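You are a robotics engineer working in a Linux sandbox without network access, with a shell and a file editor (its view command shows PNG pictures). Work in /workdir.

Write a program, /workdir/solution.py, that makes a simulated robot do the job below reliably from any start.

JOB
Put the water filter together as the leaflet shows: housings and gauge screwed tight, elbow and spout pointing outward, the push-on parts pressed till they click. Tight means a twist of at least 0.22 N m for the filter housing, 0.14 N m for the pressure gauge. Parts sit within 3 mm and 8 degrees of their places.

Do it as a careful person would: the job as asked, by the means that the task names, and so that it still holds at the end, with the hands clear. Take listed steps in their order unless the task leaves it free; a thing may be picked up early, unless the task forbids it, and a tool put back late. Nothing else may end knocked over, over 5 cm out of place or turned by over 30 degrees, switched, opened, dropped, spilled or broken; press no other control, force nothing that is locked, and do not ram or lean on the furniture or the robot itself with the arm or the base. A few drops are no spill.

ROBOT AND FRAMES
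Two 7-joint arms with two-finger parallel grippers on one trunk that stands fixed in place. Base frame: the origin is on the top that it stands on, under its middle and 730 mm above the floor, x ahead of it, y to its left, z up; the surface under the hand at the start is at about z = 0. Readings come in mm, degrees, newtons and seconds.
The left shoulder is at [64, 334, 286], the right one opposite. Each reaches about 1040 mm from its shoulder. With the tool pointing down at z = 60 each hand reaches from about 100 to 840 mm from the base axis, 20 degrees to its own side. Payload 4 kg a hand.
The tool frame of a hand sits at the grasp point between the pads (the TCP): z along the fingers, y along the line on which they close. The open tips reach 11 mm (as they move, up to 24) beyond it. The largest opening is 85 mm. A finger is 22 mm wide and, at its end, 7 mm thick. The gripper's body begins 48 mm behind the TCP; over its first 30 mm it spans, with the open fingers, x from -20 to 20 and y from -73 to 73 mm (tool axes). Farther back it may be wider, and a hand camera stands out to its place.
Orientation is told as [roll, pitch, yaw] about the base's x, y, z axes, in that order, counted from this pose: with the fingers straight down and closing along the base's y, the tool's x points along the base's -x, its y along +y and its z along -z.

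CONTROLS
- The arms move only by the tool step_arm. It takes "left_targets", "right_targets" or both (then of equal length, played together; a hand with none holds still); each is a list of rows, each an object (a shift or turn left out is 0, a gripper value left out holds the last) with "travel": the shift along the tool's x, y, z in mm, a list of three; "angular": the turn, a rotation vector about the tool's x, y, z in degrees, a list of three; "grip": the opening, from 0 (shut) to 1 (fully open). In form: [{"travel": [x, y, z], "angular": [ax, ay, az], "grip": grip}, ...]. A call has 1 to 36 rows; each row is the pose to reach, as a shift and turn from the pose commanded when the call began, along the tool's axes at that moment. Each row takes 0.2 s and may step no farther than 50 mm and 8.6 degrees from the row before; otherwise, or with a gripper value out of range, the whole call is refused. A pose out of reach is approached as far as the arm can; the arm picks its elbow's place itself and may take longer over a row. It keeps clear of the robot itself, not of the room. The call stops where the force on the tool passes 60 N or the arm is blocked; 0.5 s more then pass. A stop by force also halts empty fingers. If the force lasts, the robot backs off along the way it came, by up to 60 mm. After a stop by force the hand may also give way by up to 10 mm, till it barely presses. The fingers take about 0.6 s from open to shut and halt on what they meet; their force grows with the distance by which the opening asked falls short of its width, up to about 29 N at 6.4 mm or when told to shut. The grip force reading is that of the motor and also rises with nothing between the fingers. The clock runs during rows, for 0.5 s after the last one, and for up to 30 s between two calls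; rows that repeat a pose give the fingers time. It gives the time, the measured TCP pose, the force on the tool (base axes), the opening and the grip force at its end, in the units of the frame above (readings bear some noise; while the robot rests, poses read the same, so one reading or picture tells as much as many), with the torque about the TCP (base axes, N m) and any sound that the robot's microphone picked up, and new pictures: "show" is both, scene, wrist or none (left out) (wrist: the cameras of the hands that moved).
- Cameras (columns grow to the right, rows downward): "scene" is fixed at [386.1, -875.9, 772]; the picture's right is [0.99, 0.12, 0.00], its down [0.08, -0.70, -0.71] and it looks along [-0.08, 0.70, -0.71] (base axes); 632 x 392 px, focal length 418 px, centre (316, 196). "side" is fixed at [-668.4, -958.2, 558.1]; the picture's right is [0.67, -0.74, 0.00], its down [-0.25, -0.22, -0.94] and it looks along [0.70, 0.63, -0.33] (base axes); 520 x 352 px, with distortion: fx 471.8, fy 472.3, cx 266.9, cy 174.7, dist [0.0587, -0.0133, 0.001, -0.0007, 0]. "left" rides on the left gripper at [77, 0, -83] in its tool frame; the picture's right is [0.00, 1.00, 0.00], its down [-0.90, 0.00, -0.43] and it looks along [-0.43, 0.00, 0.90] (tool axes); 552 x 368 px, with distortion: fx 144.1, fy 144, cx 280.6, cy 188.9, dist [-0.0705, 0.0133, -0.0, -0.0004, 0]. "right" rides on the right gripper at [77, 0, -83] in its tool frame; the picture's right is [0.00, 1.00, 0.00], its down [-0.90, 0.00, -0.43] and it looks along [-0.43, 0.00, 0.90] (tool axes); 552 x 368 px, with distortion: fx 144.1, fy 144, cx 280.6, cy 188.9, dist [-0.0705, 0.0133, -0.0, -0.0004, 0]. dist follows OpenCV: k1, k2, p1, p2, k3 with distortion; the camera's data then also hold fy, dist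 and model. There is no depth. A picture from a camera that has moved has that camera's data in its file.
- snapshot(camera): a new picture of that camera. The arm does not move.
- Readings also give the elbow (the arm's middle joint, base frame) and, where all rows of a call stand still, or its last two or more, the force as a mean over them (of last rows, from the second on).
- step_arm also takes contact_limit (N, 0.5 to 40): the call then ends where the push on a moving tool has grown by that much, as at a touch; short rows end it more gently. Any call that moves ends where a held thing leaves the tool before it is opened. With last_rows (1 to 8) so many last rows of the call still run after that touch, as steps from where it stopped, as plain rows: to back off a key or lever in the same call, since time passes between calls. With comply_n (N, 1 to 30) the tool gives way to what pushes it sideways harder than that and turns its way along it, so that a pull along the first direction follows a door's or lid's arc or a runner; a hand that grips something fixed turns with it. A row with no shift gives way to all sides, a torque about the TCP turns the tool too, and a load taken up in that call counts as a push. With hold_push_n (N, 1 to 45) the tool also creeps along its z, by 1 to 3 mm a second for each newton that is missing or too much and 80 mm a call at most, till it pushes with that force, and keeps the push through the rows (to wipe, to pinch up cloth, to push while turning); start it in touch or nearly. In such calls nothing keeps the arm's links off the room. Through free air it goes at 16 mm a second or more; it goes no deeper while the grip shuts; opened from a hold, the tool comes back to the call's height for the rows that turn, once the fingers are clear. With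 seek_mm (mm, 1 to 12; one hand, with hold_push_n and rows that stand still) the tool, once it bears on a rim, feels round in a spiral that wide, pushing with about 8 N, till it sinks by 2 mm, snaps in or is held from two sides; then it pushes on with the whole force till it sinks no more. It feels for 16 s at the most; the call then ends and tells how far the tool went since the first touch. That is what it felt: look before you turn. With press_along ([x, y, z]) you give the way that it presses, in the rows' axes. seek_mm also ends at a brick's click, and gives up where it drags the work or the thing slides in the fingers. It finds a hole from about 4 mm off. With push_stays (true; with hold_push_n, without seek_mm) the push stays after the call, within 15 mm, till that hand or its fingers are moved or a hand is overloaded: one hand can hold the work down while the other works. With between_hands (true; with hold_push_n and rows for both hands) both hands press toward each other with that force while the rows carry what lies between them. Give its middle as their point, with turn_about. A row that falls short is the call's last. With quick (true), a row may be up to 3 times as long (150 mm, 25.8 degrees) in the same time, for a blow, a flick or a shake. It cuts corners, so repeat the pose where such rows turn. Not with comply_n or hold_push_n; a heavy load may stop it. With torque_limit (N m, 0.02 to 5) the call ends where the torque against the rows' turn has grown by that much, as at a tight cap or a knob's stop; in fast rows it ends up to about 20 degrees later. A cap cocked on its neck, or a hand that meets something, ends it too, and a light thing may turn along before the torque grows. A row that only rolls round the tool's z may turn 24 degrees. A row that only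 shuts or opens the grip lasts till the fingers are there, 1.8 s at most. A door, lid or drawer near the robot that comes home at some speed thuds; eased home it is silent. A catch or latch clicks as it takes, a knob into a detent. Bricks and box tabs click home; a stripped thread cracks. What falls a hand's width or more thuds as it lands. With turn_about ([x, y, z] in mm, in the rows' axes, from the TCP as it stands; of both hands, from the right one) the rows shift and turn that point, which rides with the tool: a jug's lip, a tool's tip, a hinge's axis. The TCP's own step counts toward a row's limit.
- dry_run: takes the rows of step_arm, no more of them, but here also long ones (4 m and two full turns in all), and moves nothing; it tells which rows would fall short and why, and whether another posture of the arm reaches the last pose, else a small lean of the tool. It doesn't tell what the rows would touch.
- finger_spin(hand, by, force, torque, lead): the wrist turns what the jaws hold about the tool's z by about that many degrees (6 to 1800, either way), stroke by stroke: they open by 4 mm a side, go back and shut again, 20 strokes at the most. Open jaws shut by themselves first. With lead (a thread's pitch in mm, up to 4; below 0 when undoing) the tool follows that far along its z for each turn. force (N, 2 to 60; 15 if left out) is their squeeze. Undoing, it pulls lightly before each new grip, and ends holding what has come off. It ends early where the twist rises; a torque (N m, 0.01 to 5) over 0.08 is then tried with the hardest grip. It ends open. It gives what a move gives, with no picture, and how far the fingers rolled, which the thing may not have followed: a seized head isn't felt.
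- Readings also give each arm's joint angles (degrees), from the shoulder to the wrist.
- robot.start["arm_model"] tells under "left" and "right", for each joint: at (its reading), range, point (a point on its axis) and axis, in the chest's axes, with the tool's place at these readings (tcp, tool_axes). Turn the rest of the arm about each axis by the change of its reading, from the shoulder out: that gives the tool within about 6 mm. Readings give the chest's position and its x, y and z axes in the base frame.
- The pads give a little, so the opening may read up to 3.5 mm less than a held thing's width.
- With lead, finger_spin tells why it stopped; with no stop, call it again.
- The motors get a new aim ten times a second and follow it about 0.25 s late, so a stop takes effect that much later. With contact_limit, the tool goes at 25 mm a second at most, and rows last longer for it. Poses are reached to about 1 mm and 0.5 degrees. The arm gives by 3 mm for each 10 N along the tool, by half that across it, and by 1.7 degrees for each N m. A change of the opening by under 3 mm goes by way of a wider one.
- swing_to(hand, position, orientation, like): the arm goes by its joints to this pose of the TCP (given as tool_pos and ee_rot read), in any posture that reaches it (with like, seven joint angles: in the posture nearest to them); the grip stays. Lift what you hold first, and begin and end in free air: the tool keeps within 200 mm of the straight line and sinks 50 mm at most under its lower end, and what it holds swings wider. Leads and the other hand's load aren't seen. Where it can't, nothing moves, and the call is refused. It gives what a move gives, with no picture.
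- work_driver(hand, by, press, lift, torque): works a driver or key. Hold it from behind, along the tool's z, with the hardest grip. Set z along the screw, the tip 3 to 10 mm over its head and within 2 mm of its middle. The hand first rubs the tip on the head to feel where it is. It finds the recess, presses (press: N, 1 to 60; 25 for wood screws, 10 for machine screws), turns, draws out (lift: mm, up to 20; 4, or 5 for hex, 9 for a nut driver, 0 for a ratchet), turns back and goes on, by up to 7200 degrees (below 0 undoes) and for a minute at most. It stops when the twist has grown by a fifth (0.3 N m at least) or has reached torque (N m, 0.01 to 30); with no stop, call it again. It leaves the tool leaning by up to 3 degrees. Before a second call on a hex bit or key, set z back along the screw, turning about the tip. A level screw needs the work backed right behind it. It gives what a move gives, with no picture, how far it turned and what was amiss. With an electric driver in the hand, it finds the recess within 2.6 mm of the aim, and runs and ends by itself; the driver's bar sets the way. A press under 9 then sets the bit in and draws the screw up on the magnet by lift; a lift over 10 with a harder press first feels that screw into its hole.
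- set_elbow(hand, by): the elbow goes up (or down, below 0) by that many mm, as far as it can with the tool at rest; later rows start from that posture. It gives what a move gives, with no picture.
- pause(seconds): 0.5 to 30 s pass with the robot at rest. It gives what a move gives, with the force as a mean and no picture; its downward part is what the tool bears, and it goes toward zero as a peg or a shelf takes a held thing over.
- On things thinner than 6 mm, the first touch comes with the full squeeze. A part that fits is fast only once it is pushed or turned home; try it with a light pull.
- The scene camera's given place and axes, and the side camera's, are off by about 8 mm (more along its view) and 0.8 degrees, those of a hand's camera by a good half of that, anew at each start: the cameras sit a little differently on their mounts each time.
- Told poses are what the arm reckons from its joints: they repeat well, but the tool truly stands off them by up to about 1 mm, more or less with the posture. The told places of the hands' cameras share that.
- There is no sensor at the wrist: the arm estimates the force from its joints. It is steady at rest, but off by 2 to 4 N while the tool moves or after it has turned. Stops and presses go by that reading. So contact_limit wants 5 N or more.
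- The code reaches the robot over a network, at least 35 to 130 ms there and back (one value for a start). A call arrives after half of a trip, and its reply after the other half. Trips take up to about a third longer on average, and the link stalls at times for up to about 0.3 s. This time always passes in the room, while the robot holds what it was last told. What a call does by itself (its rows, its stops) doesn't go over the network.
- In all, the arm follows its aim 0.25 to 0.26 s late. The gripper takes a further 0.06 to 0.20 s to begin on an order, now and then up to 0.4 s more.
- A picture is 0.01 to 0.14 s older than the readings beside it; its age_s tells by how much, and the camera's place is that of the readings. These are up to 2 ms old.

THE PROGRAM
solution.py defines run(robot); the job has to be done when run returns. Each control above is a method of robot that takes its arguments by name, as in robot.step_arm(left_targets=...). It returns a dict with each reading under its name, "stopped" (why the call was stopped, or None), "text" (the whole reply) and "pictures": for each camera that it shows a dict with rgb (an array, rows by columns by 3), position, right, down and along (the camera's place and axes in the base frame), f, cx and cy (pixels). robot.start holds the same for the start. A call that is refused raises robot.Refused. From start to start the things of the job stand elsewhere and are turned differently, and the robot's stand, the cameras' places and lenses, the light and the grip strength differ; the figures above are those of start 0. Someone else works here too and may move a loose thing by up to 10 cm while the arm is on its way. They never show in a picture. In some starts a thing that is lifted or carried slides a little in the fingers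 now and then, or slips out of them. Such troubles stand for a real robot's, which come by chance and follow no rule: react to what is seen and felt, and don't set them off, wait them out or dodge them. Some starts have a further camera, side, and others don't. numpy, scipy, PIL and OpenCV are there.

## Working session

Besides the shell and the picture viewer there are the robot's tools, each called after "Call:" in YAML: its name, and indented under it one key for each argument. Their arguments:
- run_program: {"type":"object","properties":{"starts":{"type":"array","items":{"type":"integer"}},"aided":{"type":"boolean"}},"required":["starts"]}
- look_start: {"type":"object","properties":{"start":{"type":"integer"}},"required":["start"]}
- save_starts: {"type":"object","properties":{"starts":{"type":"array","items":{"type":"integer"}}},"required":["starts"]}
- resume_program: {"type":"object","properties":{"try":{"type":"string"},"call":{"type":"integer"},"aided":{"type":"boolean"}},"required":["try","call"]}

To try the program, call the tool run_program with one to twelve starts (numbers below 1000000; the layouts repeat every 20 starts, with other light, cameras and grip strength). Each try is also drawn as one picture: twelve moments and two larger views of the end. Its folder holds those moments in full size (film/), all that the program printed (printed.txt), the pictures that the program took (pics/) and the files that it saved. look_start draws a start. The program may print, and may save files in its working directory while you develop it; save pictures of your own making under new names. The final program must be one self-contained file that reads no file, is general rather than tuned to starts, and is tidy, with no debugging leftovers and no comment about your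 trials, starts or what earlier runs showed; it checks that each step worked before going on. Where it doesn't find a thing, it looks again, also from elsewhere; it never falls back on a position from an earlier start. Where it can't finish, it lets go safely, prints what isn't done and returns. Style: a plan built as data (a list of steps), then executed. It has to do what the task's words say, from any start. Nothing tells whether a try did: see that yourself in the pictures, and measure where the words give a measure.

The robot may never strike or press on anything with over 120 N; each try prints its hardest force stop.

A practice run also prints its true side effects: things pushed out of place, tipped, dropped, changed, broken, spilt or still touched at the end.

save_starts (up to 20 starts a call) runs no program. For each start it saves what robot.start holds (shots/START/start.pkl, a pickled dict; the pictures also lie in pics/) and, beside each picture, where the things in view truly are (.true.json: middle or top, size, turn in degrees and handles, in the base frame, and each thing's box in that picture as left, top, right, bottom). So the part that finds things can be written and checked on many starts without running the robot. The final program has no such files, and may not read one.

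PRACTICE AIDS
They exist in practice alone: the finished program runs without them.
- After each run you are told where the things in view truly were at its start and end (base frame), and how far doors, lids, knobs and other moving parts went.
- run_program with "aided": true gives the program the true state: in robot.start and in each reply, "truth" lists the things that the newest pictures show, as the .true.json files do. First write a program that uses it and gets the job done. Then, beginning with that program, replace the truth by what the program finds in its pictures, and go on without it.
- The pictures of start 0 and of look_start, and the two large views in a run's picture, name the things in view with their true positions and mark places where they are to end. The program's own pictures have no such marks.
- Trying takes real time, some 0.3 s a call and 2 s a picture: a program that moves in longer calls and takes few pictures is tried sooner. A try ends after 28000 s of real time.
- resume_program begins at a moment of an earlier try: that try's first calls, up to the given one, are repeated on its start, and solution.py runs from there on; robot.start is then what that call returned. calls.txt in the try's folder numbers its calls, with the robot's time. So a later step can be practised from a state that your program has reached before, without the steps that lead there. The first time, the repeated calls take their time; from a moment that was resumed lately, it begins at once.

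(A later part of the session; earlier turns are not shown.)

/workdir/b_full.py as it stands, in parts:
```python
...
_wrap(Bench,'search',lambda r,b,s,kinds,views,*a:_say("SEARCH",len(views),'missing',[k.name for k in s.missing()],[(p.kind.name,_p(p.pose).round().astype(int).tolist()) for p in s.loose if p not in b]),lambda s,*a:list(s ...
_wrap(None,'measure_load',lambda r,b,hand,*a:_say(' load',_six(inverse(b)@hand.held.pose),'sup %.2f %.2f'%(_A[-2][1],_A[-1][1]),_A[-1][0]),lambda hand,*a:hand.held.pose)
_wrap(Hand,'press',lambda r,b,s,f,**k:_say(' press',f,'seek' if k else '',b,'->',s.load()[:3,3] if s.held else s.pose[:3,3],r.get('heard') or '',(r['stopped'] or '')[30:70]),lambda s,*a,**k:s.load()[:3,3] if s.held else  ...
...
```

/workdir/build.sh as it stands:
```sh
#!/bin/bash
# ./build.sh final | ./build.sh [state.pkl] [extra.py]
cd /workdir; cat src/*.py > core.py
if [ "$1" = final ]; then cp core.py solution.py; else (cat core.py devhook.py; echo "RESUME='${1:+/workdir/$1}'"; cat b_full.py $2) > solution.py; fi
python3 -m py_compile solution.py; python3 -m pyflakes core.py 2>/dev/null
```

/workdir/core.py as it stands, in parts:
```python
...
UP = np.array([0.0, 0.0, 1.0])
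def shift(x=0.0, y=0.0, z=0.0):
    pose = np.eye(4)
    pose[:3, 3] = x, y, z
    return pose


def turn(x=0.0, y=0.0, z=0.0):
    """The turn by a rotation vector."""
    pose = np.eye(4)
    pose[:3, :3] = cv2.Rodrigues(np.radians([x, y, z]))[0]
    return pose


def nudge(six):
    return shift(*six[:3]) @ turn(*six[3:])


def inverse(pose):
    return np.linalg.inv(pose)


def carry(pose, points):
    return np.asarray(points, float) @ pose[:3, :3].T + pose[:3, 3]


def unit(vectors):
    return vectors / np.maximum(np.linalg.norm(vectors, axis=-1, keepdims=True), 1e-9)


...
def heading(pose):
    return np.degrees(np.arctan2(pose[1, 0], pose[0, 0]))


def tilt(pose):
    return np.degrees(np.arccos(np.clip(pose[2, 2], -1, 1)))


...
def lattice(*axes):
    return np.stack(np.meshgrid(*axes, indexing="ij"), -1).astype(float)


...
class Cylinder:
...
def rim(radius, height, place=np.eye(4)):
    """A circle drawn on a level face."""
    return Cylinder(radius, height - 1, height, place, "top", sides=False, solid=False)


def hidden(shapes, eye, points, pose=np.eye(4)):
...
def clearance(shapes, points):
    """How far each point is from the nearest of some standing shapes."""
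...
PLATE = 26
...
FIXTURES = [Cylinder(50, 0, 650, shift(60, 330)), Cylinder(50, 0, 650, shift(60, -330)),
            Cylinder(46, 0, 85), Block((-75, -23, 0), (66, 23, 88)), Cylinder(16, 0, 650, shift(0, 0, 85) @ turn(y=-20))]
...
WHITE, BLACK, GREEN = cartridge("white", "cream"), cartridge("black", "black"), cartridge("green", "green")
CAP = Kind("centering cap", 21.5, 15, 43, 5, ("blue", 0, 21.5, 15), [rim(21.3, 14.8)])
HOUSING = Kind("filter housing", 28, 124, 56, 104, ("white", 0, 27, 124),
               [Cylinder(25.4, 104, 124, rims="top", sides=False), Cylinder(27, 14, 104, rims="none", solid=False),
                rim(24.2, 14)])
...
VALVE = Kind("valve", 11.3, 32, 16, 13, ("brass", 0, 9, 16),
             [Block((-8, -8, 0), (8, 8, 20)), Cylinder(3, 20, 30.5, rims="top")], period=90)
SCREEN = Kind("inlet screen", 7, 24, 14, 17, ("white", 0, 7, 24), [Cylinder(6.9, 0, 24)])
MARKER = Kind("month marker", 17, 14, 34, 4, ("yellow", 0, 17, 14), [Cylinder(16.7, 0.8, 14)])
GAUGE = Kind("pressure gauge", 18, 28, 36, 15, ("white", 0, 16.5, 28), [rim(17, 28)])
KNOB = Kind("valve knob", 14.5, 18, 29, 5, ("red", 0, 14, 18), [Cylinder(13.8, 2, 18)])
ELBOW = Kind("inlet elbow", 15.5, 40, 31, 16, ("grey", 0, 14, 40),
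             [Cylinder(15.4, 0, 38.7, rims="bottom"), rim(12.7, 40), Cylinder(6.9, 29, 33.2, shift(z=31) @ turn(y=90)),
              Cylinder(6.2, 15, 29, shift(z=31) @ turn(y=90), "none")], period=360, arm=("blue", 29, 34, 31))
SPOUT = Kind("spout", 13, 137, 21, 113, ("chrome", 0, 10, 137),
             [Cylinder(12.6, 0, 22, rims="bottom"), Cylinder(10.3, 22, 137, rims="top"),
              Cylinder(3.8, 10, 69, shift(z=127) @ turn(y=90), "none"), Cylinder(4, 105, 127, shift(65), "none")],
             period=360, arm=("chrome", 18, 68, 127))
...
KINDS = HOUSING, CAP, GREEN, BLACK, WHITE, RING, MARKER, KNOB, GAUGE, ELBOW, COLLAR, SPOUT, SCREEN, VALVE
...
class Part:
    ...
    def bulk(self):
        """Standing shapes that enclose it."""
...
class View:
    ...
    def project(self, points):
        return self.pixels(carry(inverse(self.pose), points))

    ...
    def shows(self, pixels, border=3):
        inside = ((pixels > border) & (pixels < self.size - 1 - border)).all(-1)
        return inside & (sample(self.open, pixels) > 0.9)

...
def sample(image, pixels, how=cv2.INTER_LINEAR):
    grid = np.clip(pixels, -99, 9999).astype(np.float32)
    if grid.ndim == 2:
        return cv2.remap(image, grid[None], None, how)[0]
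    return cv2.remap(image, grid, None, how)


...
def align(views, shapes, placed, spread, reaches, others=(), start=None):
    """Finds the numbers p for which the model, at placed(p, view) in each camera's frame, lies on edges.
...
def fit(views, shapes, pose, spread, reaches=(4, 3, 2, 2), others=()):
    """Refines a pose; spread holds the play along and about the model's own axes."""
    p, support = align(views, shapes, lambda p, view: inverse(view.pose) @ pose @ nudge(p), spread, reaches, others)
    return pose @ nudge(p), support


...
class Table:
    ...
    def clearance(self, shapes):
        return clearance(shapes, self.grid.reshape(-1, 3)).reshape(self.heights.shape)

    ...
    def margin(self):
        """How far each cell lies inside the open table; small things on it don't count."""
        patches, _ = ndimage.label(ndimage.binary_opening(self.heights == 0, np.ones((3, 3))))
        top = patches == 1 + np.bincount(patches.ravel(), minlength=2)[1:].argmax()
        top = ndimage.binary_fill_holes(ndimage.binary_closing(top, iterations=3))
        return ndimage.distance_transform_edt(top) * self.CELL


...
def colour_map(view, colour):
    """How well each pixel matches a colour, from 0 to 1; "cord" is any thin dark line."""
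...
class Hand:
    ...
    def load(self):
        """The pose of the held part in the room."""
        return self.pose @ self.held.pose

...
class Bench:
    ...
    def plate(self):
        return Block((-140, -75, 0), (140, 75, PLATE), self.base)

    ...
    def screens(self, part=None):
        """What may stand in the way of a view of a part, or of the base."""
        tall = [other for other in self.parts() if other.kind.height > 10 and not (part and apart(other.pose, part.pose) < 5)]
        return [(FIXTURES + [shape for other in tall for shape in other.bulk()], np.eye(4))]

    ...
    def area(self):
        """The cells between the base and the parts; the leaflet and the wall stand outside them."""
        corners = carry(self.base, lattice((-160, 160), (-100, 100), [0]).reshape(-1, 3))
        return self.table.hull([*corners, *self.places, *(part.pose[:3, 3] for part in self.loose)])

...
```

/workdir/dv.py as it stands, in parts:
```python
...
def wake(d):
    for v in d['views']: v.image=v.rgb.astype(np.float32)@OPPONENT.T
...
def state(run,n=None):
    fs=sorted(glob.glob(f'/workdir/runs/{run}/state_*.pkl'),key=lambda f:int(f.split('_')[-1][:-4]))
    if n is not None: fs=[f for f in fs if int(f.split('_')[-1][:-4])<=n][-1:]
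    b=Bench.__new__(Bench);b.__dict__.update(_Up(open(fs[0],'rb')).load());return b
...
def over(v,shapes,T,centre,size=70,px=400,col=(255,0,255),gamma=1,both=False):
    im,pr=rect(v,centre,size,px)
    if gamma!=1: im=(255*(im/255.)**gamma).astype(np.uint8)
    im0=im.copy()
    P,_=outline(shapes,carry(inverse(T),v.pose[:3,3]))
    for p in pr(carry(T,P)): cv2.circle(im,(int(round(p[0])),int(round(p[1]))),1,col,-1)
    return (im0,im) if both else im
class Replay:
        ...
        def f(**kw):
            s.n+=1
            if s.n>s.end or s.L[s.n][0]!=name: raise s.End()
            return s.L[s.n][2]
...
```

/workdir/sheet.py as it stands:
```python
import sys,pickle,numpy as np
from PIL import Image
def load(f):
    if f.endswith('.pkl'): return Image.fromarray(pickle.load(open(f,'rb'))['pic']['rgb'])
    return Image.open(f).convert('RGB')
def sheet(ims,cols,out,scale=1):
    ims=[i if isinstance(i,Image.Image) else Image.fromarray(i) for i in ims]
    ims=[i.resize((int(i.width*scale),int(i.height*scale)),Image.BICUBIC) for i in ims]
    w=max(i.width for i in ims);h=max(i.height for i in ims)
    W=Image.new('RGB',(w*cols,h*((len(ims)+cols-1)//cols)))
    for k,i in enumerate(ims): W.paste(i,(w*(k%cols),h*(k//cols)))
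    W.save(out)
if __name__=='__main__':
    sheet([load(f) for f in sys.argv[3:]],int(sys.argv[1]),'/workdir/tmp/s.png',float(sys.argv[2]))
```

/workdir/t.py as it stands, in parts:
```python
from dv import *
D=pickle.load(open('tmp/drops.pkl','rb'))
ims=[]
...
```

View /workdir/tmp/a.png

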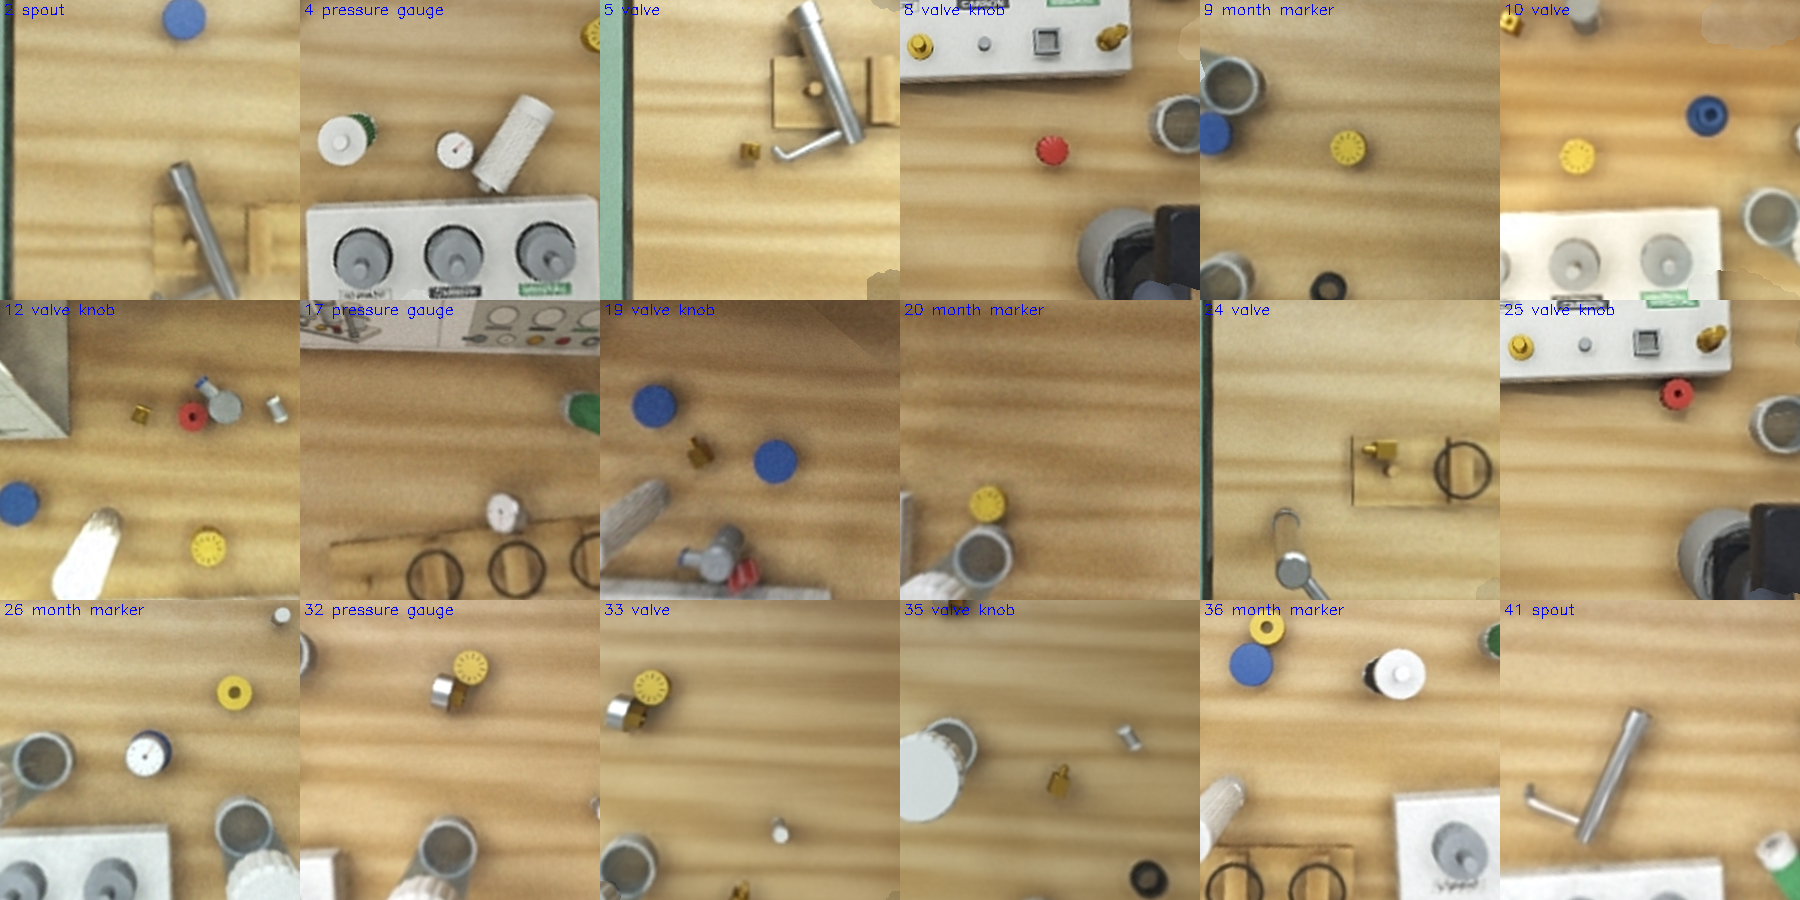

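```bash
cd /workdir; cat > src/47_fallen.py <<'E'
# ---------------------------------------------------------------- parts that lie

class Body:
    """A part as it shows from any side.

    sections are its radii and heights from the underside up, and the one at index shown has the colour;
    tilts are the angles at which it can come to rest, and rolls the bearings of its arm from straight down.
    """

    def __init__(self, sections, colour, shown=0, bore=0, tilts=(90,), arm=(), rolls=(0,)):
        tops = [top for _, top in sections]
        self.sections = [Cylinder(radius, bottom, top) for (radius, top), bottom in zip(sections, [0, *tops])]
        self.shapes = [*self.sections, *arm] + [rim(bore, 0)] * (bore > 0)
        self.colour, self.shown = colour, self.sections[shown]
        self.bore, self.tilts, self.rolls = bore, tilts, rolls

    def at_rest(self, angle):
        """Its pose on a level at that tilt, with the middle of its coloured section above the origin."""
        pose = turn(y=angle) @ shift(z=-(self.shown.bottom + self.shown.top) / 2)
        corners = [(section.radius, 0, z) for section in self.sections for z in (section.bottom, section.top)]
        return shift(z=-carry(pose, corners)[:, 2].min()) @ pose


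BODIES = {**{kind: Body([(18, 7), (17.4, 83), (18, 90), (5.7, 97.5)], colour, 1, 6.5)
             for kind, colour in ((WHITE, "white"), (BLACK, "black"), (GREEN, "green"))},
          HOUSING: Body([(27.5, 14), (27, 104), (27.5, 124)], "white", 2, 24.2),
          SPOUT: Body([(12.6, 22), (10.3, 137)], "chrome", 1, 7, (89,), SPOUT.shapes[2:], (84, -84)),
          ELBOW: Body([(15.4, 39.5)], "chrome", 0, 11.5, (90, 135), ELBOW.shapes[2:], (74, -74, 0, 125, -125, 180)),
          VALVE: Body([(8, 20), (3, 31)], "brass"),
          SCREEN: Body([(6.9, 24)], "chrome"),
          GAUGE: Body([(10.5, 12), (17.7, 28)], "chrome", 1, 0, (40, 90, 180)),
          CAP: Body([(10, 12), (21.3, 15)], "blue", 1, 6.5, (45, 180)),
          MARKER: Body([(16.7, 14)], "yellow", 0, 6.3, (90, 180)),
          KNOB: Body([(13.8, 18)], "red", 0, 3.5, (90, 180))}
BODIES[VALVE].shapes = VALVE.shapes


def colour_plan(views, colour, grid, others):
    """How well the views agree that the points of a grid have a colour."""
    total, weights = 0, 0.1
    for view in views:
        pixels, ray = view.project(grid), view.pose[:3, 3] - grid
        weight = view.shows(pixels) * np.clip(250 * ray[..., 2] / (ray ** 2).sum(2), 0, 1) ** 4
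        seen = weight > 0.01
        for shapes, pose in others:
            seen[seen] = ~hidden(shapes, view.pose[:3, 3], grid[seen], pose)
        total, weights = total + seen * weight * sample(colour_map(view, colour), pixels), weights + seen * weight
    return total / weights


def patches(plan, length, width, cell):
    """For each cell: how well an oblong patch around it stands out, and at which heading."""
    span = np.arange(-32, 33) * cell
    scores, yaws = [], np.arange(0, 180, 6 if length > 50 else 15)
    for yaw in yaws:
        x, y, _ = np.moveaxis(carry(turn(z=-yaw), lattice(span, span, [0])[:, :, 0]), 2, 0)
        outside = np.maximum(abs(x) - length / 2, abs(y) - width / 2)
        face, around = outside < 0, abs(outside - 8) < 3
        scores.append(cv2.filter2D(plan, -1, face / face.sum() - around / around.sum()))
    return np.max(scores, 0), yaws[np.argmax(scores, 0)]


def fit_lying(views, kind, pose, others, reaches=(3, 2, 2)):
    """Refines the pose of a part that lies; it may be propped up on something."""
    middle, shapes = shift(z=kind.height / 2), BODIES[kind].shapes
    frame = shift(*(pose @ middle)[:3, 3]) @ turn(z=np.degrees(np.arctan2(pose[1, 2], pose[0, 2])))

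    def moved(p):
        return frame @ nudge(p[:6]) @ inverse(frame) @ pose @ turn(z=p[6])

    p, support = align(views, shapes, lambda p, view: inverse(view.pose) @ moved(p),
                       (4, 4, kind.height / 30, 0, 3, 8, 5 * bool(kind.arm)), reaches, others)
    return moved(p), support


def lying_sightings(views, kind, places, others, cell=2.5):
    """Like sightings, for parts that have fallen over; places(level) gives a grid and its cells that can hold one."""
    body, found = BODIES[kind], []
    for level, angle in product((0, PLATE), body.tilts):
        rest, shown = body.at_rest(angle), body.shown
        grid, allowed = places(level, cell)
        plan = colour_plan(views, body.colour, grid + carry(rest, (shown.bottom + shown.top) / 2 * UP), others)
        length = abs(rest[0, ::2]) @ (2 * shown.radius, shown.top - shown.bottom)
        score, yaws = patches(plan, length, 2 * shown.radius, cell)
        score *= allowed & (score == ndimage.maximum_filter(score, 11))
        for at in zip(*np.unravel_index(np.argsort(-score, None)[:3], score.shape)):
            if score[at] < 0.3:
                break
            near = sorted((view for view in views if view.shows(view.project(grid[at][None]))),
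                          key=lambda view: np.linalg.norm(view.pose[:3, 3] - grid[at]))[:3]
            turns = range(0, 360, 360 if angle == 180 else 180 if kind.height > 50 else 30)
            guesses = [shift(*grid[at]) @ turn(z=yaws[at] + yaw) @ rest @ turn(z=roll)
                       for yaw, roll in product(turns, body.rolls)]
            pose, _ = max((fit_lying(near, kind, guess, others, (3, 2)) for guess in guesses), key=lambda fit: fit[1])
            pose, support = fit_lying(near, kind, pose, others)
            found.append((score[at], support, pose))
    return found


E
./build.sh; cat > t3.py <<'E'
from dv import *
D=pickle.load(open('tmp/drops.pkl','rb'))
ims=[]
for i in map(int,sys.argv[1:]):
    d=D[i];wake(d);b=state(d['run'],d['n']);kind=KINDS[d['k']];V=d['views'];t=time.time()
    top=ndimage.binary_dilation(b.table.margin(),iterations=3)|b.area()
    def places(level,cell):
        g=lattice(*(d['at'][:,None]+np.arange(-350,350,cell)),[level])[:,:,0]
        on=b.table.clearance([b.plate()])==0
        ok=on if level else top&~on&(b.table.clearance(FIXTURES+[p.bulk()[0] for p in b.loose])>0)
        return g,b.table.at(ok,g)
    F=sorted(lying_sightings(V,kind,places,b.screens()),key=lambda f:-f[0]*f[1])
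    print(i,kind.name,d['truth'],[('%.2f %.2f'%f[:2],Part(kind,f[2]).middle().round().astype(int).tolist(),round(tilt(f[2]))) for f in F[:2]],'%.0fs'%(time.time()-t))
    if F:
        c=Part(kind,F[0][2]).middle();v=min([v for v in V if v.shows(v.project(c[None]))] or V,key=lambda v:np.linalg.norm(v.pose[:3,3]-c))
        im=over(v,BODIES[kind].shapes,F[0][2],c,kind.height+50,225);cv2.putText(im,str(i),(3,14),0,.5,(0,0,255),1);ims.append(im)
sheet(ims,8,'tmp/a.png')
E
python3 t3.py 0 2 3 10 11 12 13 15 16 17 18 19 21 22 23 24 25 26 27 28 30 32 33 34 35 36 37 38 39 40 41
```

```text
0 white cartridge ([384.0, 93.0, 18.0], 90) [('0.65 0.53', [388, 90, 21], 83), ('0.57 0.44', [293, 27, 29], 86)] 1s
2 spout None [('0.52 0.62', [213, 589, 15], 86), ('0.57 0.42', [213, 588, 14], 90)] 1s
3 inlet elbow ([599.0, 33.0, 21.0], 135) [('0.74 0.59', [591, 37, 24], 137), ('0.70 0.57', [410, 79, 20], 89)] 19s
10 valve None [('0.64 0.65', [521, 206, 8], 95), ('0.48 0.53', [207, 11, 34], 85)] 1s
11 inlet screen ([521.0, 63.0, 7.0], 90) [('0.64 0.72', [521, 63, 6], 86), ('0.55 0.53', [401, -97, 7], 86)] 2s
12 valve knob None [('0.84 0.84', [515, 148, 9], 179), ('0.88 0.53', [515, 147, 14], 84)] 2s
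13 inlet elbow ([160.0, 36.0, 24.0], 90) [('0.36 0.75', [162, 36, 15], 95), ('0.36 0.56', [160, 36, 24], 129)] 18s
15 black cartridge ([242.0, 290.0, 18.0], 90) [('0.45 0.58', [229, 290, 21], 92)] 1s
16 filter housing ([406.0, 231.0, 28.0], 90) [('0.59 0.55', [404, 230, 32], 94), ('0.44 0.35', [278, -36, 54], 95)] 1s
17 pressure gauge None [('0.73 0.53', [324, 395, 17], 90), ('0.56 0.60', [319, 397, 16], 36)] 3s
18 inlet screen ([106.0, 45.0, 7.0], 90) [('0.65 0.76', [107, 45, 7], 91), ('0.63 0.54', [200, -56, 32], 87)] 2s
19 valve knob None [('0.78 0.53', [360, 17, 14], 95), ('0.67 0.54', [358, 15, 9], 180)] 1s
21 centering cap ([580.0, 71.0, 8.0], 180) [('0.59 0.64', [579, 70, 7], 179), ('0.64 0.59', [578, 72, 12], 49)] 1s
22 green cartridge ([369.0, 14.0, 18.0], 90) [('0.64 0.61', [366, 16, 17], 92)] 1s
23 filter housing ([96.0, -247.0, 62.0], 0) [('0.72 0.71', [56, -116, 26], 91), ('0.71 0.43', [62, -116, 27], 93)] 1s
24 valve None [('0.84 0.66', [219, 614, 10], 90)] 1s
25 valve knob None [('0.85 0.93', [165, 55, 10], 178), ('0.84 0.55', [170, 56, 14], 86)] 1s
26 month marker None [('0.73 0.90', [468, -53, 7], 179), ('0.62 0.38', [465, -45, 17], 83)] 1s
27 inlet elbow ([271.0, 431.0, 13.0], 90) [('0.81 0.72', [270, 422, 15], 88), ('0.71 0.49', [273, 426, 24], 138)] 7s
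28 centering cap ([267.0, -226.0, 8.0], 180) [('0.65 0.72', [267, -227, 8], 178), ('0.73 0.56', [268, -226, 12], 48)] 2s
30 filter housing ([458.0, 308.0, 28.0], 90) [('0.65 0.65', [458, 309, 23], 90), ('0.62 0.55', [463, 306, 24], 91)] 1s
32 pressure gauge None [('0.66 0.73', [477, 18, 18], 90), ('0.41 0.47', [200, 137, 43], 90)] 5s
33 valve None [('0.72 0.72', [292, -90, 10], 91), ('0.61 0.48', [482, 13, 9], 92)] 1s
34 inlet screen ([333.0, -160.0, 7.0], 90) [('0.76 0.74', [334, -160, 6], 91)] 1s
35 valve knob None [] 2s
36 month marker None [('0.64 0.90', [473, 533, 7], 179), ('0.57 0.53', [469, 530, 17], 87)] 1s
37 inlet elbow ([179.0, -36.0, 13.0], 90) [('0.82 0.79', [185, -29, 14], 90), ('0.67 0.46', [185, -28, 21], 135)] 12s
38 centering cap ([436.0, 548.0, 8.0], 0) [('0.63 0.70', [303, -235, 8], 178), ('0.70 0.51', [302, -233, 12], 41)] 1s
39 green cartridge ([298.0, 53.0, 18.0], 90) [('0.77 0.67', [299, 53, 17], 88)] 1s
40 filter housing ([95.0, 128.0, 28.0], 90) [('0.68 0.70', [95, 128, 26], 91), ('0.58 0.42', [99, 126, 21], 93)] 1s
41 spout None [('0.62 0.57', [406, 237, 13], 91), ('0.63 0.41', [405, 234, 12], 89)] 2s
```

View /workdir/tmp/a.png

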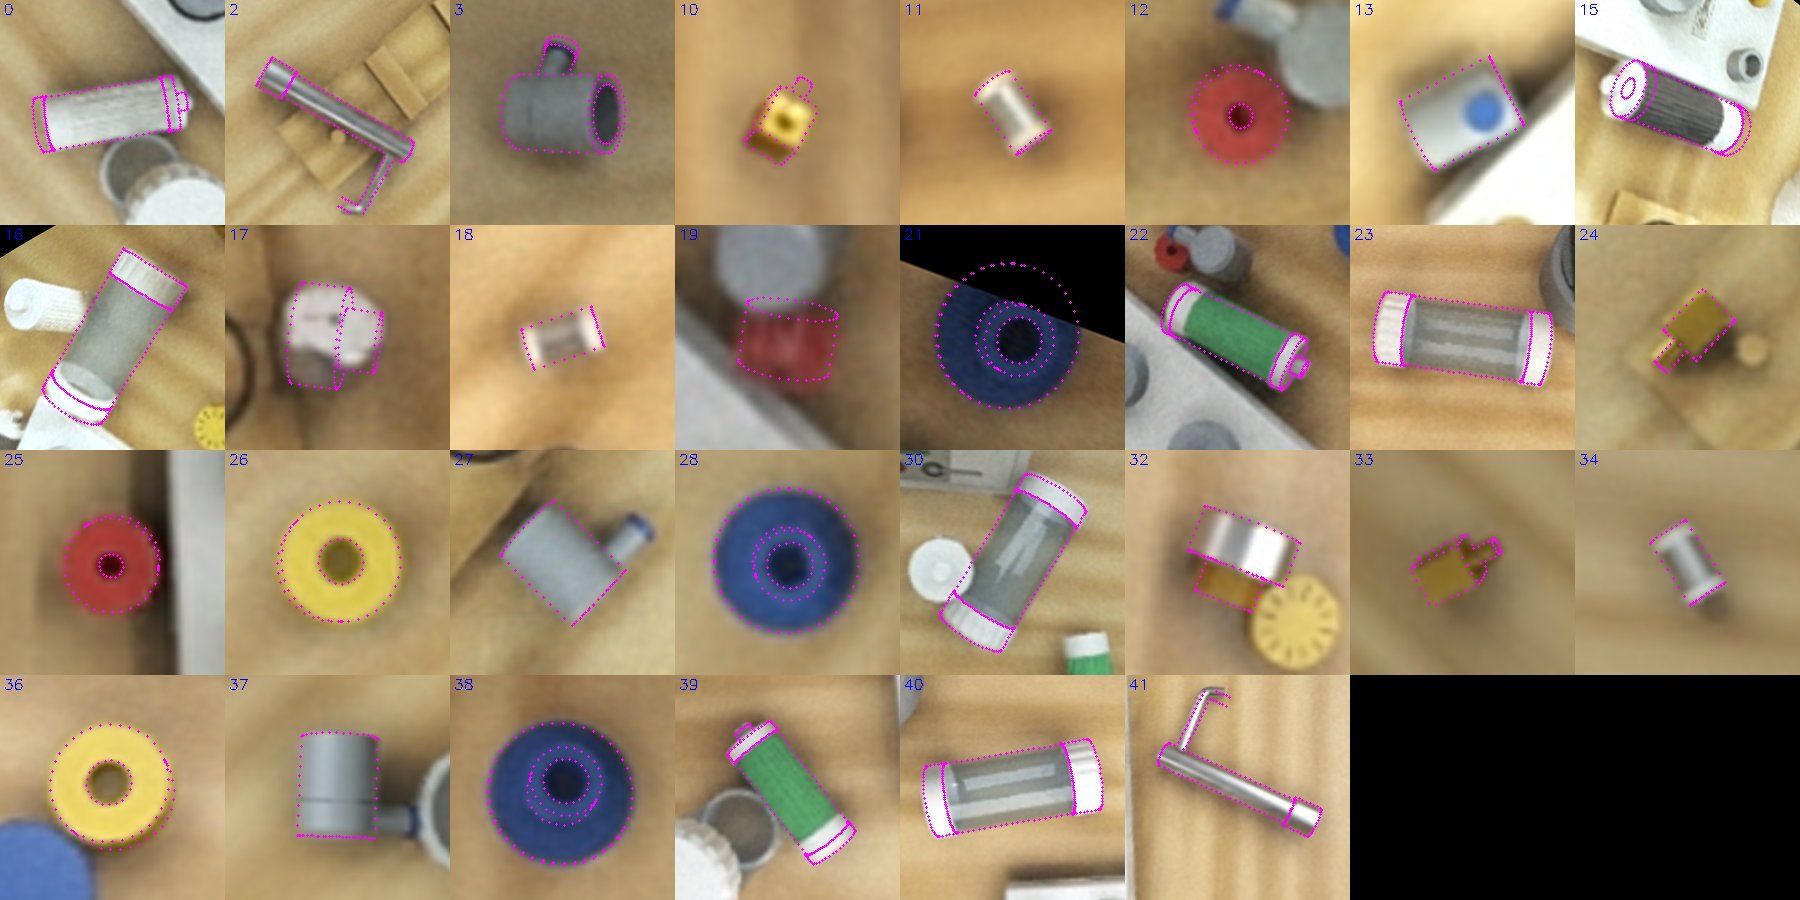

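```bash
cd /workdir; cat > t4.py <<'E'
from dv import *
D=pickle.load(open('tmp/drops.pkl','rb'))
ims=[]
for i in (39,22,40,41,32,37,33,38):
    d=D[i];wake(d);b=state(d['run'],d['n']);kind=KINDS[d['k']];V=d['views']
    def places(level,cell):
        g=lattice(*(d['at'][:,None]+np.arange(-250,250,cell)),[level])[:,:,0]
        return g,b.table.at(b.table.clearance([b.plate()])>0,g)&(level==0)
    P=max(lying_sightings(V,kind,places,b.screens()),key=lambda f:f[0]*f[1])[2]
    c=Part(kind,P).middle();v=max([v for v in V if v.shows(v.project(c[None]))],key=lambda v:unit(v.pose[:3,3]-c)[2])
    a=unit(P[:3,2]*(1,1,0));s=np.cross(UP,a);k=5
    g=P[:3,3]+np.arange(-20,150 if kind.height>50 else 65,1/k)[None,:,None]*a+np.arange(-35,35,1/k)[:,None,None]*s
    if kind is SPOUT: g=g+np.sign(P[:3,0]@s)*s*38
    im=sample(v.rgb,v.project(g),cv2.INTER_CUBIC)
    im[::50,::5]=im[::5,::50]=(255,0,255);im[::2,100]=(255,0,0);im[175,::2]=(255,0,0);ims.append(im);print(i,unit(v.pose[:3,3]-c)@np.c_[a,s],c[2])
cv2.imwrite('tmp/a.png',np.vstack([np.hstack(ims[:2]),np.hstack(ims[2:4]),np.hstack(ims[4:])])[...,::-1])
E
python3 t4.py
```

```text
39 [0.02 0.1 ] 17.06076049898568
22 [0.34 0.1 ] 16.72253378590267
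40 [ 0.01 -0.05] 26.40794194558231
41 [-0.06  0.07] 12.743348624820326
32 [-0.17 -0.03] 18.032540750688675
37 [ 0.07 -0.08] 13.805437788054387
33 [0.37 0.17] 9.515364643354607
38 [0.07 0.27] 7.6023235752093425
```

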